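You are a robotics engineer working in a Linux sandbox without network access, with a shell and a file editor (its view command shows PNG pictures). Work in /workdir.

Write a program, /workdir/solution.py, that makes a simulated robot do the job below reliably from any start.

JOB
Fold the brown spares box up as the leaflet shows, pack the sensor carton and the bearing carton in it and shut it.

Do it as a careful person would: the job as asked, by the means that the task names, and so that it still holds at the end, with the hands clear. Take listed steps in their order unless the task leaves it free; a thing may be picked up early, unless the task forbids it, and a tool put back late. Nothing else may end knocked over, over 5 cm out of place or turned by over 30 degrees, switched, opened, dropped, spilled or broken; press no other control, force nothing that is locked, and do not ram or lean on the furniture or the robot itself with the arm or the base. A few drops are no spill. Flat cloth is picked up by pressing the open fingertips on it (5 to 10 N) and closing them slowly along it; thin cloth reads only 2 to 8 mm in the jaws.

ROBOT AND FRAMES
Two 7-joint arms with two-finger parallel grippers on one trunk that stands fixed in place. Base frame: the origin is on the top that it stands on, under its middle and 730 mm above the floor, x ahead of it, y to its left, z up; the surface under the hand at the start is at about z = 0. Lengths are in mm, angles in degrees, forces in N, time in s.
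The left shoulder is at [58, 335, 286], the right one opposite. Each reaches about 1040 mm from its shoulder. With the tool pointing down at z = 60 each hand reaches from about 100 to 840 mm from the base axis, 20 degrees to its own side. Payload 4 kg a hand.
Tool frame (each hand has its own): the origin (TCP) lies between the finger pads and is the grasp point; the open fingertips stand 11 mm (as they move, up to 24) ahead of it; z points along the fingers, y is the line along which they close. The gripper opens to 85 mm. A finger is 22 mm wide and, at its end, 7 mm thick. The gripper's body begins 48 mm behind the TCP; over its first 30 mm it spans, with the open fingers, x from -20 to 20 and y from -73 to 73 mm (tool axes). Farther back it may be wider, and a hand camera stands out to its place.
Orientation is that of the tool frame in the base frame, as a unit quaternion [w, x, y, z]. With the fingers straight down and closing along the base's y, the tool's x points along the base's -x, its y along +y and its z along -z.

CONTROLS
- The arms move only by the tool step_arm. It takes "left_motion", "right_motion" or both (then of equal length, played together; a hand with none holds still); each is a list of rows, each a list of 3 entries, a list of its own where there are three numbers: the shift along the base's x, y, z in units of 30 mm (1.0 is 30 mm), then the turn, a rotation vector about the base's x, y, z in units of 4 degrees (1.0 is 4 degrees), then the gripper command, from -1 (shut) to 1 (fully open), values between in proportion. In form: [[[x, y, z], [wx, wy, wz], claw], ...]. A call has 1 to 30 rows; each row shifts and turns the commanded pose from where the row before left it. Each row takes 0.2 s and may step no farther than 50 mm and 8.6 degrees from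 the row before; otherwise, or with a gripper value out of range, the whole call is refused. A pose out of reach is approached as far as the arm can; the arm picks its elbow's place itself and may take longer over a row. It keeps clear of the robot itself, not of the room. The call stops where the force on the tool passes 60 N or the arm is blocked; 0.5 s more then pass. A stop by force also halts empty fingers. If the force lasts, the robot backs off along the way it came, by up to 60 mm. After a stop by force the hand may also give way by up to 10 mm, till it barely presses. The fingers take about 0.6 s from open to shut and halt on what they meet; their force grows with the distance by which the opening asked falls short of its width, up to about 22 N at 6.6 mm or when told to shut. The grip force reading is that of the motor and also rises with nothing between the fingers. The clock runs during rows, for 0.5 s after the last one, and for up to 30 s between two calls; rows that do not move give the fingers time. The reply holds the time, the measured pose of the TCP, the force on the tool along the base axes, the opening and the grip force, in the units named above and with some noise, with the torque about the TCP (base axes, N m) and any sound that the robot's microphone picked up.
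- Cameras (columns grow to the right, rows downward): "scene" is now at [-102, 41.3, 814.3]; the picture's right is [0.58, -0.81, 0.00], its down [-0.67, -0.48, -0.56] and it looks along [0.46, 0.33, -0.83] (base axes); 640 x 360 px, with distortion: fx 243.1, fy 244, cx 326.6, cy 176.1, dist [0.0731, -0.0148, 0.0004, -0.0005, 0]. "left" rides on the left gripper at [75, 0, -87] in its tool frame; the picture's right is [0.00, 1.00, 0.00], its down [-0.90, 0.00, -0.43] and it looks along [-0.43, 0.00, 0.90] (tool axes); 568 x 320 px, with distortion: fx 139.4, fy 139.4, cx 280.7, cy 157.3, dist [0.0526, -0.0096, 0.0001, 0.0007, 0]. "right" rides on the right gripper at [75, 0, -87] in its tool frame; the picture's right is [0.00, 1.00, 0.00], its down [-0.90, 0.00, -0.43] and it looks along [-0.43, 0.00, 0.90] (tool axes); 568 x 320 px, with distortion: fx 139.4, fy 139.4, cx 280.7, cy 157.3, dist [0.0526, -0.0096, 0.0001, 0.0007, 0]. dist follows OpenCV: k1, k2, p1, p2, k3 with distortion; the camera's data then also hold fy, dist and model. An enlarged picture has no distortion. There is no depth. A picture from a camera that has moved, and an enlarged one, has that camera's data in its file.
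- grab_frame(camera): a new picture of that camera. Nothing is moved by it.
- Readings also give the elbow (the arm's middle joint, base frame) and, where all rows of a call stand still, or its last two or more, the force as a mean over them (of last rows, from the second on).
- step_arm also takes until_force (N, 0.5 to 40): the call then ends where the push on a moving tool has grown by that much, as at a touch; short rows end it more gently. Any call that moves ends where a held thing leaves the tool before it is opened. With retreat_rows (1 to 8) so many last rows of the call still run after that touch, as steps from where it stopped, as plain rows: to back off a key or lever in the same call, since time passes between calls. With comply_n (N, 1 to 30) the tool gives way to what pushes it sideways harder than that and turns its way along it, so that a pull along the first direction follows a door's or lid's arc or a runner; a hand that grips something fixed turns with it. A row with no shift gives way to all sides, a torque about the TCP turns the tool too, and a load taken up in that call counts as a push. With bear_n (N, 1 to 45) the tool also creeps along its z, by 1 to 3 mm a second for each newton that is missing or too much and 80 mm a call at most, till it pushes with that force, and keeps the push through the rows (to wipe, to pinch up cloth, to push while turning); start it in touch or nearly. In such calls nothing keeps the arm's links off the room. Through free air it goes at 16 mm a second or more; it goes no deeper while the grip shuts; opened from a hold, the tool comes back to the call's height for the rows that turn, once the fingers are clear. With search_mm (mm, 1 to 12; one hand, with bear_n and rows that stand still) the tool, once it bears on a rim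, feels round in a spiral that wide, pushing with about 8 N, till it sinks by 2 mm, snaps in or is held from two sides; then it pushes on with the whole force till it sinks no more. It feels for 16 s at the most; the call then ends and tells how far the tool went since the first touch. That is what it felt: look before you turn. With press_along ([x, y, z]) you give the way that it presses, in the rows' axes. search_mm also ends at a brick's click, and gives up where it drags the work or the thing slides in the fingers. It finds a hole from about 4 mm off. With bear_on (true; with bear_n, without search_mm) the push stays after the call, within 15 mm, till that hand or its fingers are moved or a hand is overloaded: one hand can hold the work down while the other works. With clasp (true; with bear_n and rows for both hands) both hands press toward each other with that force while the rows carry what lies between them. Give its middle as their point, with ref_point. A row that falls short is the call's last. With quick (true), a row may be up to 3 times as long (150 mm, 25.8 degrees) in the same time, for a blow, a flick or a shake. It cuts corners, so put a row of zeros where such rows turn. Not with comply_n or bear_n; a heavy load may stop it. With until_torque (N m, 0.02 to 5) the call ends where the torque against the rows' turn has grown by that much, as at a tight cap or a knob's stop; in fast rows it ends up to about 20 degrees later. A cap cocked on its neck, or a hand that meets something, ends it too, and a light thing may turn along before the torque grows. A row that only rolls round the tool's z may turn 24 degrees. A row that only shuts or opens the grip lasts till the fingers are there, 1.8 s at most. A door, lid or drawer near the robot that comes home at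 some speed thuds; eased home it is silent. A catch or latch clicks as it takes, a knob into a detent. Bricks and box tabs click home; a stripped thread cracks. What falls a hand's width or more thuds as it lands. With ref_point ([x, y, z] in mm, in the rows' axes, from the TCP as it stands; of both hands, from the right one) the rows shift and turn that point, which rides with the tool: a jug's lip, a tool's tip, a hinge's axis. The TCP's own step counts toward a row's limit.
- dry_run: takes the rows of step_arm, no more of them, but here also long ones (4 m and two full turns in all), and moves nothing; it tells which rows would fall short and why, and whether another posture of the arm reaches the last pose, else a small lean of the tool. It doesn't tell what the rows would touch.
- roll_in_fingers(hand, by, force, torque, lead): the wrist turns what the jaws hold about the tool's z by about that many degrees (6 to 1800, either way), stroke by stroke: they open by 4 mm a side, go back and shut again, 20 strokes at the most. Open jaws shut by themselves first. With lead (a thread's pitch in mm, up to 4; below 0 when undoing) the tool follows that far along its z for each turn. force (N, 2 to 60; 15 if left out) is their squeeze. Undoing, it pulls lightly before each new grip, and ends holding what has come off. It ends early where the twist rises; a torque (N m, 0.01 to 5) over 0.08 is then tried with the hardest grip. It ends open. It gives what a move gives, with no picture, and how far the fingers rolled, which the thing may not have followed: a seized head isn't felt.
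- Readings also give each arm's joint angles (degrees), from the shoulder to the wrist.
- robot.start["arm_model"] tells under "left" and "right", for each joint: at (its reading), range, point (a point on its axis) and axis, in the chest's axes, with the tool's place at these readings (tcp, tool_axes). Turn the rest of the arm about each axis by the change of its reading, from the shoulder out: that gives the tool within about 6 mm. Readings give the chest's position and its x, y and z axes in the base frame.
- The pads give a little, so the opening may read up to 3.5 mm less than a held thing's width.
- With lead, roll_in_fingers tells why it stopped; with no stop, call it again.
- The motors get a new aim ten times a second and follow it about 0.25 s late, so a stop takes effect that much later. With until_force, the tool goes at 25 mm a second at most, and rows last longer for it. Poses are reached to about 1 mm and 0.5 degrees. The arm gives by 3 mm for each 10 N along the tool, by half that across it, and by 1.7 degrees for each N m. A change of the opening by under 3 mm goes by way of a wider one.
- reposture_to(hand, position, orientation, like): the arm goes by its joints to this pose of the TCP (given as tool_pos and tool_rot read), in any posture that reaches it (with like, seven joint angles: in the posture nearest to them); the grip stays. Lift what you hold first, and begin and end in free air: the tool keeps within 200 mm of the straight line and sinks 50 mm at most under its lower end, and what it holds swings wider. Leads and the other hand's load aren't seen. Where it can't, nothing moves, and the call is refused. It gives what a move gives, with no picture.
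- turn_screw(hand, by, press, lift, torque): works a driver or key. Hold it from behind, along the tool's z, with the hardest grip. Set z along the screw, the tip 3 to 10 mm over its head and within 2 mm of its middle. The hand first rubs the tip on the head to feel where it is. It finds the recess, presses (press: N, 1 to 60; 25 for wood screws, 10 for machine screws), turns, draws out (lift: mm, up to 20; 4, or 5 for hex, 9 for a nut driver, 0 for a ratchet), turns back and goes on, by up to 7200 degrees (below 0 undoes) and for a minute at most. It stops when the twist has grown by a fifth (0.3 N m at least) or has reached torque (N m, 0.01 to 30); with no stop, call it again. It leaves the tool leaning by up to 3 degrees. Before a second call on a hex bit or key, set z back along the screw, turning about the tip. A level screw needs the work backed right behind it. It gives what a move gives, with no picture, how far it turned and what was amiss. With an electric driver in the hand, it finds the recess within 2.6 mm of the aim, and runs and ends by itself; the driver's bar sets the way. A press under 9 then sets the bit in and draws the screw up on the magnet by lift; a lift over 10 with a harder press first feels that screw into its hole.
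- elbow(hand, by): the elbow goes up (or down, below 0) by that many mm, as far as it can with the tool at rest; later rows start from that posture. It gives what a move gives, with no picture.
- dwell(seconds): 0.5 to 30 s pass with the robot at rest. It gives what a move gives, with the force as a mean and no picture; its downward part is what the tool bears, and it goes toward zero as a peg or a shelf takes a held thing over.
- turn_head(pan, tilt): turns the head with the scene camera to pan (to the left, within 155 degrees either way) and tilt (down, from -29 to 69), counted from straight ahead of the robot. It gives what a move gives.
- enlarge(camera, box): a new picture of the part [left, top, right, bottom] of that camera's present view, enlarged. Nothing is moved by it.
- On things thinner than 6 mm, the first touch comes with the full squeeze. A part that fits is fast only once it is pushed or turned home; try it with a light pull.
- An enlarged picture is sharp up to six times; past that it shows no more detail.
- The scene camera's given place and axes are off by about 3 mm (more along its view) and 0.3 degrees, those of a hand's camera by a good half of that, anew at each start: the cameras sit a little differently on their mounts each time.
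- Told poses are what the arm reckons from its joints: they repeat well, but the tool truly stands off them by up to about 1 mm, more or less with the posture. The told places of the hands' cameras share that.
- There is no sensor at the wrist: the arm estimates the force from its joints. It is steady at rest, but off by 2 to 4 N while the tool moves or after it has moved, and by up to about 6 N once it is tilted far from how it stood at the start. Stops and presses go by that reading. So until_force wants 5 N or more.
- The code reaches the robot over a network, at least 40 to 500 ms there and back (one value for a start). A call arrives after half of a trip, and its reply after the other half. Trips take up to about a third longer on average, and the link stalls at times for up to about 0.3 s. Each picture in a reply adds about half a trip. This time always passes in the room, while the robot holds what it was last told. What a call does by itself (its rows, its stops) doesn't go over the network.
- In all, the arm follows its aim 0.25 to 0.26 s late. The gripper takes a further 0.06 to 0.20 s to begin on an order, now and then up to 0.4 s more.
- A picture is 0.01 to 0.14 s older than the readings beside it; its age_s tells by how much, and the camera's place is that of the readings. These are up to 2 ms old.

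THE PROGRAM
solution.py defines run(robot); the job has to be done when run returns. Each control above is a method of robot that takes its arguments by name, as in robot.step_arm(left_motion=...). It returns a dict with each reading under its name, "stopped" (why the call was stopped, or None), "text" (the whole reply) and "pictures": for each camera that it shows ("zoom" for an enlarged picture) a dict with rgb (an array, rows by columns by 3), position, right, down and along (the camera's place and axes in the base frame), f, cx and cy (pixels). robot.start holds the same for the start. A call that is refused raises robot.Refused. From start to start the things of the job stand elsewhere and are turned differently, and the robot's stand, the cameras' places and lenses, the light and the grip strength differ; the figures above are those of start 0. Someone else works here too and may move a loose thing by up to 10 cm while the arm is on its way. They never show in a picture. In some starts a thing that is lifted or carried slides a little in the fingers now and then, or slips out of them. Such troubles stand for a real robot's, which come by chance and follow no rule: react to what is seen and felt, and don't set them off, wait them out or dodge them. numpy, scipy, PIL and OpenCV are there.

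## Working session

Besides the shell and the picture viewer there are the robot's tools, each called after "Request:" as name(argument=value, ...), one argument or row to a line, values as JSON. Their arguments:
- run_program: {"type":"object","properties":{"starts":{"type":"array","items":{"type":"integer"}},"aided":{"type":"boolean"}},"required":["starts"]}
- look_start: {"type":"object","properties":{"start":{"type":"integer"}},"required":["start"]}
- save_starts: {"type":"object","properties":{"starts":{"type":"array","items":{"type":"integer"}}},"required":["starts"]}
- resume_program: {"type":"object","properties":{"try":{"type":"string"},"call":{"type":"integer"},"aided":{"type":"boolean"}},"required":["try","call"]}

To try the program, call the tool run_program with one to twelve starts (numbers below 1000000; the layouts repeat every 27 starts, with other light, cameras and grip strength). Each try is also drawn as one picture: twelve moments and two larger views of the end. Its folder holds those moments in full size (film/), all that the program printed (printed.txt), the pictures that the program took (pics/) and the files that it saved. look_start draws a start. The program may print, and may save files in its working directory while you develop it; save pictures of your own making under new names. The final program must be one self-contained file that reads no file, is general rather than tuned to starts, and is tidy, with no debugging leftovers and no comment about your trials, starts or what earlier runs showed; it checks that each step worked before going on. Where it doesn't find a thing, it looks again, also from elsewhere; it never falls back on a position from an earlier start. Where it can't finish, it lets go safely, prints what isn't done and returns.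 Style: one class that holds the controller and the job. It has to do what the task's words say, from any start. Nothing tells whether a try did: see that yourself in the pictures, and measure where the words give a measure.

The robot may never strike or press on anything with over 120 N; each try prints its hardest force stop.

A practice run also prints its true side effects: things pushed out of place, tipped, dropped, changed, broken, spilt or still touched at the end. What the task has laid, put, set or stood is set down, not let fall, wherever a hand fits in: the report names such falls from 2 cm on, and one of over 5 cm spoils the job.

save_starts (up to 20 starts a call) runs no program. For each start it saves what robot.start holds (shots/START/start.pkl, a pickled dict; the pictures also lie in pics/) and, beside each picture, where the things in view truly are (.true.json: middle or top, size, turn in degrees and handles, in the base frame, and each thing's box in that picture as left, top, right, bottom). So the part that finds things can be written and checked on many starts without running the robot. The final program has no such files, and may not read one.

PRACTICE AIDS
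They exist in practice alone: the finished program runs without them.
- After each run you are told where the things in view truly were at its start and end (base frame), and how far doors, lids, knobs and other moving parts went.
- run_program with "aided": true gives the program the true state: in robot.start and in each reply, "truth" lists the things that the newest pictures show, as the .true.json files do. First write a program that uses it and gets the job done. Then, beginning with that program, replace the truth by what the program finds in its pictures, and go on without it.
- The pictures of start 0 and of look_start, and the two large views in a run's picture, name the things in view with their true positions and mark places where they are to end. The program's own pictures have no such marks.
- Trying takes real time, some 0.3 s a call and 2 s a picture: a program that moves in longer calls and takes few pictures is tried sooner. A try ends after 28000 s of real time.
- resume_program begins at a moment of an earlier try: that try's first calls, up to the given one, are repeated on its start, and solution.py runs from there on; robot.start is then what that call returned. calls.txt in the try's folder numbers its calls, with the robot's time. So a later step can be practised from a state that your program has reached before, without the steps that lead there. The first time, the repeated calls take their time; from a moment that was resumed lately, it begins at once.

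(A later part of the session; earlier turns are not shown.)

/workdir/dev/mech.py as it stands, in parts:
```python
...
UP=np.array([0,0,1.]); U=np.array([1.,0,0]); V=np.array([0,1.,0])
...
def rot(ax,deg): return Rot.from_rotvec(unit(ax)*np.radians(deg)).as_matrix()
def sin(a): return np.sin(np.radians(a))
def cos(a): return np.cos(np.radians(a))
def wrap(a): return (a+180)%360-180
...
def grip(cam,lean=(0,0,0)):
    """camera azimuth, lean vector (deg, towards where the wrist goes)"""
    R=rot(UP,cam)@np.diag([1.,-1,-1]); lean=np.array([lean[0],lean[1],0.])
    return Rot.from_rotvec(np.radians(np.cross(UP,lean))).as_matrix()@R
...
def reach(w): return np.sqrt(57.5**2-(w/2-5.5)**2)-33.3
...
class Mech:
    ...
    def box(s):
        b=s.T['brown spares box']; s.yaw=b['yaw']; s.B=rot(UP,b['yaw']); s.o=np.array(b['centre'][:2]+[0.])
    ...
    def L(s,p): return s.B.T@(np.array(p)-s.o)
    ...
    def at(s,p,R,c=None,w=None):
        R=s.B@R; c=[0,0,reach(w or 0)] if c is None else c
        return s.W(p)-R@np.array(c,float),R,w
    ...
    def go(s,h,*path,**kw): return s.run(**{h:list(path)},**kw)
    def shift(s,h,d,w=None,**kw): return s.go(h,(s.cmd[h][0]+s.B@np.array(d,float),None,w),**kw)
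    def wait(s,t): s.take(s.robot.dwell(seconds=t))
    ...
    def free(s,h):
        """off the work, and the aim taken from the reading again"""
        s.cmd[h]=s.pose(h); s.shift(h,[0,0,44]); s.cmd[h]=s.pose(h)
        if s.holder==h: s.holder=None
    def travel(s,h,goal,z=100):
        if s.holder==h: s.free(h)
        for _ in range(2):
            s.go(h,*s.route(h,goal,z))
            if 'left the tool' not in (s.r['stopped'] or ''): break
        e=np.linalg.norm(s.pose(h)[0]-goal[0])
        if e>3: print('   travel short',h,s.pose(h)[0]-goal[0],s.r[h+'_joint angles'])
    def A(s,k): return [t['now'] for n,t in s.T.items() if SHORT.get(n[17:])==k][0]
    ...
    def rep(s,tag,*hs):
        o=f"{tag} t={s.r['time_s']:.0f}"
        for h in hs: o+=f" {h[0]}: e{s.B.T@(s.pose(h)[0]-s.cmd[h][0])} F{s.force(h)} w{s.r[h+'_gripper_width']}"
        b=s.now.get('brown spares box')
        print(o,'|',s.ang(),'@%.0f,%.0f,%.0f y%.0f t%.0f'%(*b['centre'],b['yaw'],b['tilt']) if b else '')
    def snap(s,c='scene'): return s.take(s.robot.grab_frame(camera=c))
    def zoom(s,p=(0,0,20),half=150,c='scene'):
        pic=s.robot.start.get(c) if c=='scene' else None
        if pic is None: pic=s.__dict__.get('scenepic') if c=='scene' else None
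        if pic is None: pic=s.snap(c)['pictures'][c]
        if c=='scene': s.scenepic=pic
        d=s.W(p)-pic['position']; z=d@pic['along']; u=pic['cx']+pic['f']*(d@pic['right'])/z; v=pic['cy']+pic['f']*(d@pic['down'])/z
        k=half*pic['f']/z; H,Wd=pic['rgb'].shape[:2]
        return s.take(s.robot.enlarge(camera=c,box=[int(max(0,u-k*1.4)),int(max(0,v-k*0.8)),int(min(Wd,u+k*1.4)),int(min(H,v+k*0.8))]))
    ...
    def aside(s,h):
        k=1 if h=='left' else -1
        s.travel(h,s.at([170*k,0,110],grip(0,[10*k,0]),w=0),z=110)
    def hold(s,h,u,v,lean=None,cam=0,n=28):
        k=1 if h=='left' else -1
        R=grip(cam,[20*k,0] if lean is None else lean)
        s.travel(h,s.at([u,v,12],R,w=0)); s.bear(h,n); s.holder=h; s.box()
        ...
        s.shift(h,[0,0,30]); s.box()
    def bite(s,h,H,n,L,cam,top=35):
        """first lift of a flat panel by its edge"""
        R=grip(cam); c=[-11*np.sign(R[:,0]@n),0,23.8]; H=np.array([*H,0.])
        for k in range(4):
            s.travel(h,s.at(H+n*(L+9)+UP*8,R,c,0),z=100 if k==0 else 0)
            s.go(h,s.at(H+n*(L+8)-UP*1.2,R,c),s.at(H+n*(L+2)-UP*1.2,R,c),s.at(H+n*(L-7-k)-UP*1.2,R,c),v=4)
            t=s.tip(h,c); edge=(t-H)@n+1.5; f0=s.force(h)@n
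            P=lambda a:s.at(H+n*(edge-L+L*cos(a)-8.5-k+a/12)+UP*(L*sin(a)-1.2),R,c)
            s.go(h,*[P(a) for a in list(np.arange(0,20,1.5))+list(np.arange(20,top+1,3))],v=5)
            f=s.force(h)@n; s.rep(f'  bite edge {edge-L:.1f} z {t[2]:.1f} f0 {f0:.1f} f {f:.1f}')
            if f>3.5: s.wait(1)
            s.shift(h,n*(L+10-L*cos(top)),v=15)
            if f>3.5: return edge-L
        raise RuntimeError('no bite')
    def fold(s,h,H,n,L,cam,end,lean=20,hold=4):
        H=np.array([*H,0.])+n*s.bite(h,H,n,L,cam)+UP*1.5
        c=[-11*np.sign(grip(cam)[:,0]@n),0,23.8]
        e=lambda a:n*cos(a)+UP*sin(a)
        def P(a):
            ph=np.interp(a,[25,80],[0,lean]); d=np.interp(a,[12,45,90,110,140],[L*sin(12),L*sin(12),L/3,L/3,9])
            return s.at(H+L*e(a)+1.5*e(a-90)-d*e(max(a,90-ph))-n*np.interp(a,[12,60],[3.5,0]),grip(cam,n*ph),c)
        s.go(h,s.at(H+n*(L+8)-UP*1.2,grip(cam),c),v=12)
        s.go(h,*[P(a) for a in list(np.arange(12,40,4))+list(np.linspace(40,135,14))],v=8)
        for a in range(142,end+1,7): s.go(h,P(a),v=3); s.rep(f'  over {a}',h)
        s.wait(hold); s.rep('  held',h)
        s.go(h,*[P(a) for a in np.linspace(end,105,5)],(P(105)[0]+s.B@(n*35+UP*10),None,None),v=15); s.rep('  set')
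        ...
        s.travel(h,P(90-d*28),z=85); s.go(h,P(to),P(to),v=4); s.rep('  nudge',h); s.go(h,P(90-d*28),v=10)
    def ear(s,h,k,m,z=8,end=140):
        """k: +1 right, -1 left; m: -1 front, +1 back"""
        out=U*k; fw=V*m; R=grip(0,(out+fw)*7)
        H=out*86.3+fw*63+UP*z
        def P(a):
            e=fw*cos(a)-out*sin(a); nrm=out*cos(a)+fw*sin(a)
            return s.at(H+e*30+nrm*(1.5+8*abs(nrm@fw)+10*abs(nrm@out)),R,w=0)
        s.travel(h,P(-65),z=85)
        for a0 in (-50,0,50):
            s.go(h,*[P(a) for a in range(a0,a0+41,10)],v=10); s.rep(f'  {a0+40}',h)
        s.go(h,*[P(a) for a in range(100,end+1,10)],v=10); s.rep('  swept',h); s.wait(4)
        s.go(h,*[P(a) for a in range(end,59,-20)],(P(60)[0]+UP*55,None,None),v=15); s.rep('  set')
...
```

```bash
cd /workdir; tail -2 runs/021_start11/calls.txt
cat > dev/tail.py <<'E'
def run(robot):
    s=Mech(robot); s.snap(); s.box(); s.holder='right'; h='left'; s.w[h]=0
    s.wait(1); s.rep('wait',h)
    for i in range(3):
        s.shift(h,[0,-0.5,1.2]); s.rep(f'up {i}',h)
    for i in range(7):
        s.shift(h,[0,0,-2.5]); s.rep(f'down {i}',h)
    s.go(h,(None,None,25),(None,None,25),(None,None,25),(None,None,25)); s.rep('open',h)
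    s.shift(h,[0,0,60]); s.rep('off',h)
    s.zoom(c='left',p=(0,-60,20),half=60)
E
cat dev/mech.py dev/tail.py > solution.py
```

```text
111 195.7 s grab_frame
112 195.8 s enlarge
```

Request:
resume_program(
  try="021_start11",
  call=110,
  aided=true,
)

```text
start 11: the program ran to its end; ended at 209 s after 16 calls; force stops 0; side effects: spares is still touched; picture: runs/022_start11/film.png
truly, at the start (base frame, mm): brown spares box middle [320.0, 314.0, 2.0], turned 85.0 degrees; sensor carton middle [229.0, 518.0, 10.0], turned 53.0 degrees; brown spares box inside top [319.0, 315.0, 3.0], turned 85.0 degrees; bearing carton middle [396.0, 543.0, 10.0], turned 164.0 degrees; brown spares box left front ear middle [402.0, 197.0, 2.0], turned to -0.0 degrees (shut 90.0, open 0.0); brown spares box left side middle [310.0, 205.0, 2.0], turned to 0.0 degrees (shut 90.0, open 0.0); brown spares box right side middle [330.0, 424.0, 2.0], turned to 0.0 degrees (shut 90.0, open 0.0); brown spares box left back ear middle [221.0, 213.0, 2.0], turned to 0.0 degrees (shut 90.0, open 0.0); brown spares box right front ear middle [422.0, 416.0, 2.0], turned to -0.0 degrees (shut 90.0, open 0.0); brown spares box right back ear middle [241.0, 432.0, 2.0], turned to 0.0 degrees (shut 90.0, open 0.0); brown spares box front wall middle [410.0, 306.0, 2.0], turned to -0.0 degrees (shut 90.0, open 0.0); brown spares box wall top middle [437.0, 304.0, 2.0], turned to -0.0 degrees (shut 90.0, open 0.0); brown spares box inner wall middle [463.0, 301.0, 2.0], turned to -0.0 degrees (shut 90.0, open 0.0); orange t-shirt middle [265.0, -202.0, 13.0], its own corners (two of the hem, then the upper outer ends) [[434.0, -37.0, 16.0], [442.0, -377.0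, 8.0], [223.0, -330.0, 1.0], [125.0, -14.0, 5.0]], the middle of its top edge [162.0, -294.0, 2.0], 55% lying open; brown spares box left lid wing middle [134.0, 232.0, 2.0], turned to 0.0 degrees (shut 90.0, open 0.0); brown spares box back wall middle [230.0, 323.0, 2.0], turned to -0.0 degrees (shut 90.0, open 0.0)
truly, at the end (base frame, mm): brown spares box middle [373.0, 283.0, 1.0], turned 83.0 degrees; sensor carton middle [229.0, 518.0, 10.0], turned 53.0 degrees; brown spares box inside top [371.0, 283.0, 3.0], turned 83.0 degrees; bearing carton middle [396.0, 543.0, 10.0], turned 164.0 degrees; brown spares box wall top middle [436.0, 275.0, 49.0], turned to 75.6 degrees (shut 90.0, open 0.0); brown spares box back wall middle [284.0, 295.0, 2.0], turned to 0.8 degrees (shut 90.0, open 0.0); brown spares box inner wall middle [432.0, 275.0, 27.0], turned to 103.3 degrees (shut 90.0, open 0.0); brown spares box front wall middle [439.0, 274.0, 25.0], turned to 89.6 degrees (shut 90.0, open 0.0); brown spares box left side middle [362.0, 197.0, 25.0], turned to 90.1 degrees (shut 90.0, open 0.0); brown spares box left back ear middle [277.0, 191.0, 25.0], turned to -40.9 degrees (shut 90.0, open 0.0); brown spares box right side middle [384.0, 369.0, 25.0], turned to 90.1 degrees (shut 90.0, open 0.0); brown spares box right back ear middle [305.0, 398.0, 25.0], turned to -44.6 degrees (shut 90.0, open 0.0); brown spares box lid middle [199.0, 306.0, 3.0], turned to -0.1 degrees (shut 90.0, open 0.0); brown spares box left lid wing middle [184.0, 207.0, 3.0], turned to 0.0 degrees (shut 90.0, open 0.0); brown spares box right lid wing middle [209.0, 405.0, 3.0], turned to 0.0 degrees (shut 90.0, open 0.0); brown spares box lid flap middle [120.0, 316.0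, 4.0], turned to -0.0 degrees (shut 90.0, open 0.0)
truly, parts that move: brown spares box left front ear turns from 90 (shut) to 0 (open) degrees: -0 at the start, -0 to -0 on the way, -0 at the end; brown spares box left side turns from 90 (shut) to 0 (open) degrees: 0 at the start, 0 to 90.1 on the way, 90.1 at the end; brown spares box right side turns from 90 (shut) to 0 (open) degrees: 0 at the start, 0 to 90.2 on the way, 90.1 at the end; brown spares box left back ear turns from 90 (shut) to 0 (open) degrees: 0 at the start, -41 to 0 on the way, -40.9 at the end; brown spares box right front ear turns from 90 (shut) to 0 (open) degrees: -0 at the start, -0 to 89.6 on the way, 89.6 at the end; brown spares box right back ear turns from 90 (shut) to 0 (open) degrees: 0 at the start, -44.6 to 0 on the way, -44.6 at the end; brown spares box front wall turns from 90 (shut) to 0 (open) degrees: -0 at the start, -0 to 89.9 on the way, 89.6 at the end; brown spares box wall top turns from 90 (shut) to 0 (open) degrees: -0 at the start, -0 to 96.3 on the way, 75.6 at the end
wait t=197 l: e[-0.5 -1.6 -0.4] F[ 3.8  4.2 -8.5] w9.7 | RS=90 LS=90 RFE=90 RBE=-45 LBE=-41 FW=90 WT=71 IW=109 @372,283,3 y83 t1
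up 0 t=198 l: e[-0.5 -1.  -1.1] F[ 2.8  2.9 -8.9] w9.7 | RS=90 LS=90 RFE=90 RBE=-45 LBE=-41 FW=90 WT=71 IW=110 BW=2 @373,283,3 y83 t1
up 1 t=199 l: e[-0.6 -0.6 -1.9] F[  2.3   4.6 -10.6] w9.7 | RS=90 LS=90 RFE=90 RBE=-45 LBE=-41 FW=90 WT=70 IW=110 BW=2 @373,283,3 y83 t2
up 2 t=200 l: e[-0.6 -0.1 -2.6] F[  2.4   4.2 -11. ] w9.7 | RS=90 LS=90 RFE=90 RBE=-45 LBE=-41 FW=90 WT=70 IW=110 BW=2 @373,283,4 y83 t2
down 0 t=201 l: e[-0.6 -0.6 -1.1] F[ 2.4  4.1 -9. ] w9.7 | RS=90 LS=90 RFE=90 RBE=-45 LBE=-41 FW=90 WT=70 IW=110 BW=2 @373,283,3 y83 t2
down 1 t=202 l: e[-0.5 -1.1 -0.7] F[ 1.9  3.7 -6.6] w9.2 | RS=90 LS=90 RFE=90 RBE=-45 LBE=-41 FW=90 WT=71 IW=109 @373,283,2 y83 t1
down 2 t=202 l: e[-0.6 -1.4  0.6] F[ 1.7  3.8 -4. ] w9.2 | RS=90 LS=90 RFE=90 RBE=-45 LBE=-41 FW=90 WT=71 IW=109 @373,283,1 y83 t0
down 3 t=203 l: e[-0.7 -1.4  3.1] F[ 1.3  3.2 -0.4] w9.2 | RS=90 LS=90 RFE=90 RBE=-45 LBE=-41 FW=90 WT=72 IW=109 @373,283,1 y83 t0
down 4 t=204 l: e[-0.7 -1.4  5.6] F[2.7 4.5 7.5] w9.2 | RS=90 LS=90 RFE=90 RBE=-45 LBE=-41 FW=90 WT=72 IW=108 @373,283,1 y83 t0
down 5 t=205 l: e[-0.6 -1.5  8. ] F[ 1.7  5.3 12.1] w9.2 | RS=90 LS=90 RFE=90 RBE=-45 LBE=-41 FW=90 WT=72 IW=108 @373,283,1 y83 t0
down 6 t=206 l: e[-0.7 -1.5 10.5] F[ 2.1  8.1 18.6] w9.2 | RS=90 LS=90 RFE=90 RBE=-45 LBE=-41 FW=90 WT=72 IW=108 @373,283,1 y83 t0
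open t=208 l: e[-0.7 -1.4 10.6] F[0.1 0.1 2.2] w25.3 | RS=90 LS=90 RFE=90 RBE=-45 LBE=-41 FW=90 WT=75 IW=104 @373,283,1 y83 t0
off t=209 l: e[-0.7 -3.8  3.8] F[ 0.5 -2.8  1.3] w25.3 | RS=90 LS=90 RFE=90 RBE=-45 LBE=-41 FW=90 WT=76 IW=103 @373,283,1 y83 t0
```

```bash
cd /workdir; tail -4 runs/022_start11/calls.txt; python3 - <<'E'
s=open('dev/mech.py').read()
s=s.replace("def bite(s,h,H,n,L,cam,top=35):","def bite(s,h,H,n,L,cam,tilt,top=35):").replace("R=grip(cam); c=[-11*np.sign(R[:,0]@n),0,23.8]; H=np.array([*H,0.])","R=grip(cam,tilt); c=s.toe(R,n); H=np.array([*H,0.])")
s=s.replace("def fold(s,h,H,n,L,cam,end,lean=20,hold=4):","""def toe(s,R,n):
        \"\"\"the lowest corner of the shut fingers' face that looks against n\"\"\"
        return [-11*np.sign(R[:,0]@n),-6*np.clip(R[2,1]*20,-1,1),23.8]
    def fold(s,h,H,n,L,cam,end,lean=20,hold=5,tilt=np.zeros(3)):""").replace("s.bite(h,H,n,L,cam)","s.bite(h,H,n,L,cam,tilt)").replace("c=[-11*np.sign(grip(cam)[:,0]@n),0,23.8]","c=s.toe(grip(cam,tilt),n)")
s=s.replace("grip(cam,n*ph),c)","rot(np.cross(UP,n),ph)@grip(cam,tilt),c)").replace("UP*1.2,grip(cam),c)","UP*1.2,grip(cam,tilt),c)")
s=s.replace("for a in range(142,end+1,7): s.go(h,P(a),v=3); s.rep(f'  over {a}',h)","s.go(h,*[P(a) for a in range(142,end+1,7)],v=3)")
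s=s.replace("def ear(s,h,k,m,z=8,end=140):","def ear(s,h,k,m,z=8,end=140,lean=None):").replace("R=grip(0,(out+fw)*7)","R=grip(0,(out+fw)*7 if lean is None else lean)")
s=s.replace("""        for a0 in (-50,0,50):
            s.go(h,*[P(a) for a in range(a0,a0+41,10)],v=10); s.rep(f'  {a0+40}',h)
        s.go(h,*[P(a) for a in range(100,end+1,10)],v=10)""","""        s.go(h,*[P(a) for a in range(-50,end+1,10)],v=10)""")
s+='''    def carry(s,h,goal,yaw):
        R=grip(0)
        s.travel(h,s.at([0,-63,28],R,w=30),z=90); s.go(h,(None,None,0),(None,None,0),(None,None,0)); s.box()
        p0,R0=s.cmd[h]; q=s.L(p0); turn=wrap(yaw-s.yaw)
        s.go(h,(np.array([*goal,0.])+rot(UP,yaw)@q,rot(UP,turn)@R0,None),v=10,w=3)
        s.go(h,(None,None,30),(None,None,30),(None,None,30)); s.shift(h,[0,0,44]); s.box(); s.rep('carried',h)
'''
open('dev/mech.py','w').write(s)
E
cat > dev/tail.py <<'E'
def run(robot):
    s=Mech(robot); s.snap(); s.box(); s.holder='right'; h='left'
    s.travel(h,s.at([10,-59,58],grip(0),w=0),z=90)
    for z in (49,46,43,40):
        s.go(h,s.at([10,-59,z],grip(0),w=0),v=3); s.rep(f'press {z}',h)
    s.shift(h,[0,0,44]); s.rep('off',h)
    s.aside('right')
    s.carry('left',(400,245),92); s.aside('left')
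    s.hold('right',-25,-10); s.rep('held','right')
    s.ear('left',1,1,z=14,lean=[10,-8])
    s.aside('left')
    s.hold('right',-35,150); s.rep('held','right')
    s.fold('left',(82,172),U,40,0,177,tilt=-V*15)
    s.aside('right'); s.hold('left',25,-10); s.rep('held','left')
    s.ear('right',-1,1,z=14)
    s.aside('right'); s.hold('left',25,135,lean=[15,-15]); s.rep('held','left')
    s.fold('right',(-82,185),-U,40,0,177)
    s.fold('right',(-40,238),V,39,90,177)
    s.zoom((0,100,20),200)
E
cat dev/mech.py dev/tail.py > solution.py
```

```text
123 207.6 s step_arm
124 208.6 s step_arm
125 208.8 s grab_frame
126 208.9 s enlarge
```

Request:
resume_program(
  try="022_start11",
  call=124,
  aided=true,
)

```text
start 11: the program ran to its end; ended at 380 s after 77 calls; force stops 0; side effects: spares lid is still touched; picture: runs/023_start11/film.png
truly, at the start (base frame, mm): brown spares box middle [320.0, 314.0, 2.0], turned 85.0 degrees; sensor carton middle [229.0, 518.0, 10.0], turned 53.0 degrees; brown spares box inside top [319.0, 315.0, 3.0], turned 85.0 degrees; bearing carton middle [396.0, 543.0, 10.0], turned 164.0 degrees; brown spares box left front ear middle [402.0, 197.0, 2.0], turned to -0.0 degrees (shut 90.0, open 0.0); brown spares box left side middle [310.0, 205.0, 2.0], turned to 0.0 degrees (shut 90.0, open 0.0); brown spares box right side middle [330.0, 424.0, 2.0], turned to 0.0 degrees (shut 90.0, open 0.0); brown spares box left back ear middle [221.0, 213.0, 2.0], turned to 0.0 degrees (shut 90.0, open 0.0); brown spares box right front ear middle [422.0, 416.0, 2.0], turned to -0.0 degrees (shut 90.0, open 0.0); brown spares box right back ear middle [241.0, 432.0, 2.0], turned to 0.0 degrees (shut 90.0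, open 0.0); brown spares box front wall middle [410.0, 306.0, 2.0], turned to -0.0 degrees (shut 90.0, open 0.0); brown spares box wall top middle [437.0, 304.0, 2.0], turned to -0.0 degrees (shut 90.0, open 0.0); brown spares box inner wall middle [463.0, 301.0, 2.0], turned to -0.0 degrees (shut 90.0, open 0.0); orange t-shirt middle [265.0, -202.0, 13.0], its own corners (two of the hem, then the upper outer ends) [[434.0, -37.0, 16.0], [442.0, -377.0, 8.0], [223.0, -330.0, 1.0], [125.0, -14.0, 5.0]], the middle of its top edge [162.0, -294.0, 2.0], 55% lying open; brown spares box left lid wing middle [134.0, 232.0, 2.0], turned to 0.0 degrees (shut 90.0, open 0.0); brown spares box back wall middle [230.0, 323.0, 2.0], turned to -0.0 degrees (shut 90.0, open 0.0)
truly, at the end (base frame, mm): brown spares box middle [408.0, 254.0, 2.0], turned 95.0 degrees; sensor carton middle [229.0, 518.0, 10.0], turned 53.0 degrees; brown spares box inside top [407.0, 254.0, 3.0], turned 95.0 degrees; bearing carton middle [396.0, 543.0, 10.0], turned 164.0 degrees; brown spares box back wall middle [318.0, 246.0, 1.0], turned to -0.2 degrees (shut 90.0, open 0.0); brown spares box lid middle [234.0, 239.0, 1.0], turned to 0.2 degrees (shut 90.0, open 0.0); brown spares box right back ear middle [339.0, 308.0, 25.0], turned to 87.0 degrees (shut 90.0, open 0.0); brown spares box right lid wing middle [224.0, 317.0, 19.0], turned to 101.3 degrees (shut 90.0, open 0.0); brown spares box lid flap middle [174.0, 233.0, 21.0], turned to 95.3 degrees (shut 90.0, open 0.0); brown spares box left back ear middle [347.0, 188.0, 25.0], turned to 82.9 degrees (shut 90.0, open 0.0); brown spares box left lid wing middle [238.0, 160.0, 19.0], turned to 101.3 degrees (shut 90.0, open 0.0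); brown spares box right side middle [401.0, 340.0, 25.0], turned to 90.3 degrees (shut 90.0, open 0.0); brown spares box left side middle [416.0, 168.0, 25.0], turned to 90.0 degrees (shut 90.0, open 0.0); brown spares box inner wall middle [468.0, 259.0, 26.0], turned to 93.3 degrees (shut 90.0, open 0.0); brown spares box right front ear middle [467.0, 317.0, 25.0], turned to 89.6 degrees (shut 90.0, open 0.0); brown spares box wall top middle [472.0, 260.0, 49.0], turned to 85.8 degrees (shut 90.0, open 0.0)
truly, parts that move: brown spares box left front ear turns from 90 (shut) to 0 (open) degrees: -0 at the start, -0 to -0 on the way, -0 at the end; brown spares box left side turns from 90 (shut) to 0 (open) degrees: 0 at the start, 0 to 90.1 on the way, 90 at the end; brown spares box right side turns from 90 (shut) to 0 (open) degrees: 0 at the start, 0 to 90.3 on the way, 90.3 at the end; brown spares box left back ear turns from 90 (shut) to 0 (open) degrees: 0 at the start, -41 to 143.8 on the way, 82.9 at the end; brown spares box right front ear turns from 90 (shut) to 0 (open) degrees: -0 at the start, -0 to 89.6 on the way, 89.6 at the end; brown spares box right back ear turns from 90 (shut) to 0 (open) degrees: 0 at the start, -44.6 to 151.2 on the way, 87 at the end; brown spares box front wall turns from 90 (shut) to 0 (open) degrees: -0 at the start, -0 to 89.9 on the way, 89.4 at the end; brown spares box wall top turns from 90 (shut) to 0 (open) degrees: -0 at the start, -0 to 86.7 on the way, 85.8 at the end
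.6 -0.5  9.4] F[-1.3  6.1 22.5] w0.0 | RS=90 LS=90 RBE=-45 LBE=-41 FW=89 WT=86 IW=94 @373,283,1 y83 t0
off t=215 l: e[-0.1 -0.7 -0.8] F[-1.  -1.1 -0.4] w0.0 | RS=90 LS=90 RBE=-45 LBE=-41 FW=89 WT=86 IW=93 @373,283,1 y83 t0
carried t=225 l: e[-0.6  0.1 -0.3] F[1.2 2.3 0.1] w30.4 | RS=90 LS=90 RBE=-44 LBE=-41 FW=89 WT=86 IW=93 @400,244,2 y92 t0
held t=230 r: e[0. 0. 0.] F[-4.1  5.3 16.3] w0.0 | RS=90 LS=90 RBE=-44 LBE=-41 FW=89 WT=86 IW=93 @401,245,2 y92 t0
  swept t=237 l: e[-0.3  0.  -0. ] F[-0.3  0.3  2.9] w0.0 | RS=90 LS=90 RBE=151 LBE=-41 FW=89 WT=86 IW=93 @402,246,1 y92 t0
  set t=244 | RS=90 LS=90 RBE=87 LBE=-41 FW=89 WT=86 IW=93 @402,247,1 y92 t0
held t=250 r: e[0. 0. 0.] F[-4.2  2.2 20.8] w0.0 | RS=90 LS=90 RBE=87 LBE=-41 FW=89 WT=86 IW=93 @402,247,2 y92 t0
  bite edge 0.5 z -0.5 f0 21.2 f 10.7 t=258 | RS=90 LS=90 RBE=87 LBE=-41 FW=89 WT=86 IW=93 RW=35 @404,246,2 y92 t0
  held t=276 l: e[0.7 0.7 5.3] F[ 3.6 -3.4 14.8] w0.0 | RS=90 LS=90 RBE=87 LBE=-41 FW=89 WT=86 IW=93 RW=172 @404,247,2 y92 t0
  set t=278 | RS=90 LS=90 RBE=87 LBE=-41 FW=89 WT=86 IW=93 RW=101 @404,247,2 y92 t0
held t=284 l: e[0. 0. 0.] F[ 0.7  3.1 24. ] w0.0 | RS=90 LS=90 RBE=87 LBE=-41 FW=89 WT=86 IW=93 RW=101 @404,246,2 y92 t0
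  swept t=291 r: e[-0.5 -0.2  0.3] F[1.  1.8 0.3] w0.0 | RS=90 LS=90 RBE=87 LBE=144 FW=89 WT=86 IW=93 RW=101 @404,246,1 y92 t0
  set t=298 | RS=90 LS=90 RBE=87 LBE=83 FW=89 WT=86 IW=93 RW=101 @404,246,1 y92 t0
held t=304 l: e[0. 0. 0.] F[-0.5 -0.1 25.5] w0.0 | RS=90 LS=90 RBE=87 LBE=83 FW=89 WT=86 IW=93 RW=101 @404,247,2 y92 t0
  bite edge 0.8 z 0.0 f0 10.6 f 7.6 t=312 | RS=90 LS=90 RBE=87 LBE=83 FW=89 WT=86 IW=93 RW=101 LW=30 @404,246,2 y92 t0
  held t=330 r: e[-0.4 -0.8  6.6] F[-5.2  3.1 11.7] w0.0 | RS=90 LS=90 RBE=87 LBE=83 FW=89 WT=86 IW=93 RW=101 LW=172 @404,246,2 y92 t0
  set t=332 | RS=90 LS=90 RBE=87 LBE=83 FW=89 WT=86 IW=93 RW=101 LW=101 @404,246,2 y92 t0
  bite edge 0.5 z 0.0 f0 9.4 f -0.1 t=342 | RS=90 LS=90 RBE=87 LBE=83 FW=89 WT=86 IW=93 RW=101 LW=101 @405,248,2 y93 t0
  bite edge -1.8 z 0.1 f0 8.0 f 1.1 t=351 | RS=90 LS=90 RBE=87 LBE=83 FW=89 WT=86 IW=93 RW=101 LW=101 @407,251,2 y94 t0
  bite edge -4.2 z 0.1 f0 7.3 f 10.5 t=360 | RS=90 LS=90 RBE=87 LBE=83 FW=89 WT=86 IW=93 RW=101 LW=101 FL=27 @408,254,2 y95 t0
  held t=378 r: e[-0.3 -0.5  7.5] F[-0.6  3.  13.2] w0.0 | RS=90 LS=90 RBE=87 LBE=83 FW=89 WT=86 IW=93 RW=101 LW=101 FL=162 @408,254,2 y95 t0
  set t=380 | RS=90 LS=90 RBE=87 LBE=83 FW=89 WT=86 IW=93 RW=101 LW=101 FL=95 @408,254,2 y95 t0
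```

```bash
cd /workdir; head -7 runs/023_start11/printed.txt | cut -c1-200; tail -4 runs/023_start11/calls.txt; ls runs/023_start11/pics | tail -4
```

```text
press 49 t=211 l: e[-0.6 -0.7  1.6] F[-1.4  0.3  3.6] w0.0 | RS=90 LS=90 RBE=-45 LBE=-41 FW=90 WT=79 IW=100 @373,283,1 y83 t0
   >> ['heard: click, click']
press 46 t=212 l: e[-0.6 -0.7  4.2] F[-1.1  2.6  9.7] w0.0 | RS=90 LS=90 RBE=-45 LBE=-41 FW=89 WT=81 IW=98 @373,283,1 y83 t0
press 43 t=213 l: e[-0.6 -0.7  7.1] F[-1.1  4.6 16.6] w0.0 | RS=90 LS=90 RBE=-45 LBE=-41 FW=89 WT=81 IW=98 @373,283,1 y83 t0
press 40 t=214 l: e[-0.6 -0.5  9.4] F[-1.3  6.1 22.5] w0.0 | RS=90 LS=90 RBE=-45 LBE=-41 FW=89 WT=86 IW=94 @373,283,1 y83 t0
off t=215 l: e[-0.1 -0.7 -0.8] F[-1.  -1.1 -0.4] w0.0 | RS=90 LS=90 RBE=-45 LBE=-41 FW=89 WT=86 IW=93 @373,283,1 y83 t0
carried t=225 l: e[-0.6  0.1 -0.3] F[1.2 2.3 0.1] w30.4 | RS=90 LS=90 RBE=-44 LBE=-41 FW=89 WT=86 IW=93 @400,244,2 y92 t0
198 377.6 s dwell
199 380.0 s step_arm
200 380.1 s grab_frame
201 380.3 s enlarge
247_scene.json
247_scene.png
248_zoom.json
248_zoom.png
```

View /workdir/runs/023_start11/pics/248_zoom.png

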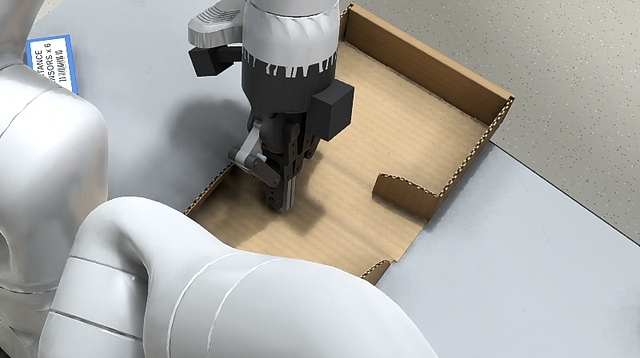

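```bash
cd /workdir; cat >> dev/mech.py <<'E'
    def raise_lid(s,h,u=0):
        R=grip(90); c=[-11,0,23.8]
        s.travel(h,s.at([u,250,8],R,c,0),z=100)
        s.go(h,s.at([u,249,-1.2],R,c),s.at([u,234,-1.2],R,c),v=4); s.rep('  touch',h)
        P=lambda a,d=7:s.at([u,66.5+(173-d)*cos(a),-1.2+(173-d)*sin(a)-a/8],R,c)
        for A in(np.arange(0,10,.7),np.arange(10,30,2),np.arange(30,60,3),np.arange(60,91,3)):
            s.go(h,*[P(a) for a in A],v=10); s.rep(f'  {A[-1]}',h)
        s.wait(4); s.shift(h,[0,100,0],v=20); s.rep('  off',h)
E
cat > dev/tail.py <<'E'
def run(robot):
    s=Mech(robot); s.snap(); s.box(); s.holder='left'
    s.hold('left',0,-15,lean=[15,-15]); s.rep('held','left')
    s.raise_lid('right')
    s.aside('right'); s.zoom((0,50,60),200)
E
sed -i 's/s.travel(h,s.at(\[170\*k,0,110\],grip(0,\[10\*k,0\]),w=0),z=110)/s.travel(h,s.at([190*k,0,110],grip(0,[10*k,0]),w=0),z=110)/' dev/mech.py
cat dev/mech.py dev/tail.py > solution.py
```

```text
(no output)
```

Request:
resume_program(
  try="023_start11",
  call=199,
  aided=true,
)

```text
start 11: the program crashed; ended at 386 s after 5 calls; force stops 0; side effects: spares is still touched; spares roll is still touched; picture: runs/024_start11/film.png
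truly, at the start (base frame, mm): brown spares box middle [320.0, 314.0, 2.0], turned 85.0 degrees; sensor carton middle [229.0, 518.0, 10.0], turned 53.0 degrees; brown spares box inside top [319.0, 315.0, 3.0], turned 85.0 degrees; bearing carton middle [396.0, 543.0, 10.0], turned 164.0 degrees; brown spares box left front ear middle [402.0, 197.0, 2.0], turned to -0.0 degrees (shut 90.0, open 0.0); brown spares box left side middle [310.0, 205.0, 2.0], turned to 0.0 degrees (shut 90.0, open 0.0); brown spares box right side middle [330.0, 424.0, 2.0], turned to 0.0 degrees (shut 90.0, open 0.0); brown spares box left back ear middle [221.0, 213.0, 2.0], turned to 0.0 degrees (shut 90.0, open 0.0); brown spares box right front ear middle [422.0, 416.0, 2.0], turned to -0.0 degrees (shut 90.0, open 0.0); brown spares box right back ear middle [241.0, 432.0, 2.0], turned to 0.0 degrees (shut 90.0, open 0.0); brown spares box front wall middle [410.0, 306.0, 2.0], turned to -0.0 degrees (shut 90.0, open 0.0); brown spares box wall top middle [437.0, 304.0, 2.0], turned to -0.0 degrees (shut 90.0, open 0.0); brown spares box inner wall middle [463.0, 301.0, 2.0], turned to -0.0 degrees (shut 90.0, open 0.0); orange t-shirt middle [265.0, -202.0, 13.0], its own corners (two of the hem, then the upper outer ends) [[434.0, -37.0, 16.0], [442.0, -377.0, 8.0], [223.0, -330.0, 1.0], [125.0, -14.0, 5.0]], the middle of its top edge [162.0, -294.0, 2.0], 55% lying open; brown spares box left lid wing middle [134.0, 232.0, 2.0], turned to 0.0 degrees (shut 90.0, open 0.0); brown spares box back wall middle [230.0, 323.0, 2.0], turned to -0.0 degrees (shut 90.0, open 0.0)
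truly, at the end (base frame, mm): brown spares box middle [413.0, 255.0, 5.0], turned 95.0 degrees; sensor carton middle [229.0, 518.0, 10.0], turned 53.0 degrees; bearing carton middle [396.0, 543.0, 10.0], turned 164.0 degrees; brown spares box inner wall middle [474.0, 260.0, 25.0], turned to 89.7 degrees (shut 90.0, open 0.0); brown spares box front wall middle [481.0, 260.0, 24.0], turned to 89.3 degrees (shut 90.0, open 0.0); brown spares box wall top middle [479.0, 260.0, 48.0], turned to 89.4 degrees (shut 90.0, open 0.0); brown spares box lid flap middle [179.0, 235.0, 28.0], turned to 95.3 degrees (shut 90.0, open 0.0); brown spares box right side middle [407.0, 341.0, 29.0], turned to 90.3 degrees (shut 90.0, open 0.0); brown spares box left side middle [421.0, 168.0, 28.0], turned to 90.0 degrees (shut 90.0, open 0.0); brown spares box right back ear middle [345.0, 309.0, 33.0], turned to 87.0 degrees (shut 90.0, open 0.0); brown spares box left back ear middle [353.0, 189.0, 32.0], turned to 82.8 degrees (shut 90.0, open 0.0); brown spares box back wall middle [323.0, 247.0, 10.0], turned to -2.7 degrees (shut 90.0, open 0.0); brown spares box lid middle [238.0, 240.0, 9.0], turned to -1.7 degrees (shut 90.0, open 0.0); brown spares box left lid wing middle [242.0, 162.0, 26.0], turned to 101.3 degrees (shut 90.0, open 0.0); brown spares box right lid wing middle [229.0, 318.0, 27.0], turned to 101.3 degrees (shut 90.0, open 0.0); box leaflet middle [-151.0, 314.0, 133.0], turned 96.0 degrees
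truly, parts that move: brown spares box left front ear turns from 90 (shut) to 0 (open) degrees: -0 at the start, -0 to -0 on the way, -0 at the end; brown spares box left side turns from 90 (shut) to 0 (open) degrees: 0 at the start, 0 to 90.1 on the way, 90 at the end; brown spares box right side turns from 90 (shut) to 0 (open) degrees: 0 at the start, 0 to 90.3 on the way, 90.3 at the end; brown spares box left back ear turns from 90 (shut) to 0 (open) degrees: 0 at the start, -40.9 to 143.8 on the way, 82.8 at the end; brown spares box right front ear turns from 90 (shut) to 0 (open) degrees: -0 at the start, -0 to -0 on the way, -0 at the end; brown spares box right back ear turns from 90 (shut) to 0 (open) degrees: 0 at the start, -44.6 to 151.2 on the way, 87 at the end; brown spares box front wall turns from 90 (shut) to 0 (open) degrees: -0 at the start, -0 to 89.6 on the way, 89.3 at the end; brown spares box wall top turns from 90 (shut) to 0 (open) degrees: -0 at the start, -0 to 89.4 on the way, 89.4 at the end
held t=384 l: e[0. 0. 0.] F[ 1.   3.7 24. ] w0.0 | RS=90 LS=90 RBE=87 LBE=83 FW=89 WT=89 IW=90 BW=-3 LID=-2 RW=101 LW=101 FL=95 @412,255,5 y95 t4
   >> ['right hand out of reach, approached as far as the arm can: row 4 (row 4: the arm would meet the other arm; short by 4.0 mm and 2.0 degrees)']
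Traceback (most recent call last):
  File "solution.py", line 193, in run
    s.raise_lid('right')
    ~~~~~~~~~~~^^^^^^^^^
  File "solution.py", line 184, in raise_lid
    s.travel(h,s.at([u,250,8],R,c,0),z=100)
    ~~~~~~~~^^^^^^^^^^^^^^^^^^^^^^^^^^^^^^^
  File "solution.py", line 85, in travel
    s.go(h,*s.route(h,goal,z))
    ~~~~^^^^^^^^^^^^^^^^^^^^^^
  File "solution.py", line 66, in go
    def go(s,h,*path,**kw): return s.run(**{h:list(path)},**kw)
                                   ~~~~~^^^^^^^^^^^^^^^^^^^^^^^
  File "solution.py", line 60, in run
    if 'out of reach' in s.r['text']: raise RuntimeError('reach')
                                      ^^^^^^^^^^^^^^^^^^^^^^^^^^^
RuntimeError: reach
```

```bash
cd /workdir; cat > dev/geo.py <<'E'
"""offline clearance model (dev only)"""
import numpy as np
from scipy.spatial import cKDTree
from scipy.optimize import brentq
from mech import *
def boxpts(x,y,z,st=4):
    g=[np.linspace(a,b,max(2,int(abs(b-a)/st)+1)) for a,b in(x,y,z)]
    P=np.stack(np.meshgrid(*g,indexing='ij'),-1); m=np.zeros(P.shape[:3],bool); m[[0,-1]]=1; m[:,[0,-1]]=1; m[:,:,[0,-1]]=1
    return P[m]
def bar(a,b,r,x):
    a,b=np.array(a,float),np.array(b,float); t=np.linspace(0,1,int(np.linalg.norm(b-a)/3)+2)[:,None]; c=a+(b-a)*t
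    ring=np.array([[cos(k),sin(k)] for k in range(0,360,45)])*r; yz=(c[:,None]+ring).reshape(-1,2)
    return np.vstack([np.c_[np.full(len(yz),xx),yz] for xx in np.linspace(-x,x,5)])
def cyl(r,z0,z1): return np.array([[r*cos(a),r*sin(a),z] for a in range(0,360,8) for z in np.arange(z0,z1,5)])
def hand(w):
    R=reach(w); q=brentq(lambda q:13.2+55*np.cos(q)-37.5*np.sin(q)-w/2-24.6,-.3,1)
    d=(30.6+31.5*np.cos(q)+3.8*np.sin(q),-84+31.5*np.sin(q)-3.8*np.cos(q)); f=(w/2+24.6,R-36)
    one={'pad':boxpts((-11,11),(w/2,w/2+7),(R-37.5,R),2.5),'shell':np.vstack([bar((w/2+7,R-9),(w/2+9,R-36),5,11),bar((w/2+9,R-40),f,6,13)]),
         'link':np.vstack([bar(f,d,7,9),bar((13,-78),(w/2+7,R-44),6,19.5)])}
    H={k:np.vstack([v,v*[1,-1,1]]) for k,v in one.items()}
    H['body']=np.vstack([boxpts((-20,20),(-37,37),(-78,-48)),cyl(38,-140,-78),cyl(47,-350,-140)])
    H['cam']=np.vstack([boxpts((65,100),(-18,18),(-120,-85)),boxpts((40,85),(-45,45),(-185,-150),8)]); H['box']=boxpts((-58,-35),(-20,20),(-122,-80))
    return H
def place(pose): p,R,w=pose; return {k:v@R.T+p for k,v in hand(w or 0).items()}
def tipat(p,R,c=None,w=0): c=[0,0,reach(w)] if c is None else c; return np.array(p,float)-R@np.array(c,float),R,w
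def panels(a):
    g=lambda k:a.get(k,0); out={'base':boxpts((-86.5,86.5),(-66.5,66.5),(0,3),3)}
    def ch(T,piv,ax,ang):
        M=np.eye(4); M[:3,:3]=rot(ax,ang); piv=np.array(piv,float); M[:3,3]=piv-M[:3,:3]@piv; return T@M
    def put(n,T,x,y): out[n]=boxpts(x,y,(0,3),3)@T[:3,:3].T+T[:3,3]
    I=np.eye(4)
    for k,n in((1,'R'),(-1,'L')):
        S=ch(I,[86.3*k,0,1.5],-V*k,g(n+'S')); put(n+'S',S,(86.3*k,134.3*k),(-63,63))
        for m,e in((-1,'FE'),(1,'BE')): put(n+e,ch(S,[0,63*m,1.5],U*m,g(n+e)),(89.5*k,132*k),(63*m,118*m))
    F=ch(I,[0,-66.5,1.5],-U,g('FW')); put('FW',F,(-87,87),(-66.5,-114.5)); F=ch(F,[0,-114.5,1.5],-U,g('WT')); put('WT',F,(-84,84),(-114.5,-121))
    put('IW',ch(F,[0,-121,1.5],-U,g('IW')),(-82,82),(-121,-168))
    B=ch(I,[0,66.5,1.5],U,g('BW')); put('BW',B,(-87,87),(66.5,113.5)); B=ch(B,[0,113.5,1.5],U,g('LID')); put('LID',B,(-82,82),(113.5,238))
    put('FL',ch(B,[0,238,1.5],U,g('FL')),(-74,74),(238,277))
    for k,n in((1,'RW'),(-1,'LW')): put(n,ch(B,[82*k,0,1.5],-V*k,g(n)),(82*k,122*k),(135,228))
    return out
def gaps(A,B,lim=12,skip=()):
    o=[]
    for kb,b in B.items():
        t=cKDTree(b)
        for ka,a in A.items():
            if (ka,kb) in skip: continue
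            d=t.query(a,distance_upper_bound=lim)[0].min()
            if d<lim: o.append((round(d),ka,kb))
    return ' '.join(f'{a}-{b}:{d}' for d,a,b in sorted(o))
TRAY=dict(RS=90,LS=90,RFE=90,LFE=90,FW=90,WT=90,IW=90,RBE=85,LBE=85)
E
cd dev; python3 - <<'E'
from geo import *
S=dict(TRAY,RW=101,LW=101,FL=95)
print(gaps(place(tipat([0,-15,3],grip(0,[15,-15]))),panels(S)))
for v,l in((-10,15),(0,15),(-15,20)):
    h=place(tipat([-15,v,3],grip(-90,[5,-l])))
    print(v,l,gaps(h,panels(S)),'|',gaps(h,panels(dict(S,BW=60,LID=40)),30),'|',gaps(h,panels(dict(S,BW=90,LID=20)),30))
E
```

```text
link-FW:0 link-WT:0 pad-base:0 link-IW:1 shell-base:2 body-WT:5 shell-IW:5 body-FW:6 body-IW:8 link-RFE:8 body-RFE:9 shell-FW:11
-10 15 pad-base:1 shell-base:1 | pad-base:1 shell-base:1 link-IW:15 link-WT:16 body-IW:18 body-WT:18 box-FL:20 link-LFE:20 link-FW:21 body-RFE:22 body-FW:23 link-base:24 shell-IW:24 body-LFE:25 shell-WT:26 pad-IW:28 shell-LFE:28 link-RFE:29 | body-FL:1 box-FL:1 pad-base:1 shell-base:1 box-LID:15 link-IW:15 link-WT:16 body-IW:18 body-WT:18 link-LFE:20 link-FW:21 body-RFE:22 body-FW:23 link-base:24 shell-IW:24 body-LFE:25 shell-WT:26 pad-IW:28 shell-LFE:28 link-RFE:29
0 15 pad-base:1 shell-base:1 | pad-base:1 shell-base:1 box-FL:11 link-base:24 body-IW:25 link-IW:25 body-WT:26 link-WT:26 body-RFE:29 link-LFE:29 | body-FL:1 box-FL:1 pad-base:1 shell-base:1 box-LID:6 link-LW:22 body-LID:24 link-base:24 body-IW:25 link-IW:25 body-WT:26 link-WT:26 body-RFE:29 link-LFE:29 link-RW:30
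-15 20 pad-base:0 shell-base:1 link-IW:5 link-WT:6 body-WT:10 body-IW:11 link-FW:11 link-LFE:11 | pad-base:0 shell-base:1 link-IW:5 link-WT:6 body-WT:10 body-IW:11 link-FW:11 link-LFE:11 body-FW:13 body-RFE:14 shell-IW:15 body-LFE:18 shell-WT:18 link-RFE:19 shell-LFE:19 pad-IW:20 link-base:22 shell-FW:22 pad-WT:25 shell-RFE:25 pad-LFE:26 pad-FW:27 | box-FL:0 pad-base:0 shell-base:1 link-IW:5 link-WT:6 body-WT:10 body-IW:11 link-FW:11 link-LFE:11 body-FW:13 body-RFE:14 body-FL:15 shell-IW:15 body-LFE:18 shell-WT:18 link-RFE:19 shell-LFE:19 pad-IW:20 link-base:22 shell-FW:22 pad-WT:25 shell-RFE:25 pad-LFE:26 pad-FW:27
```

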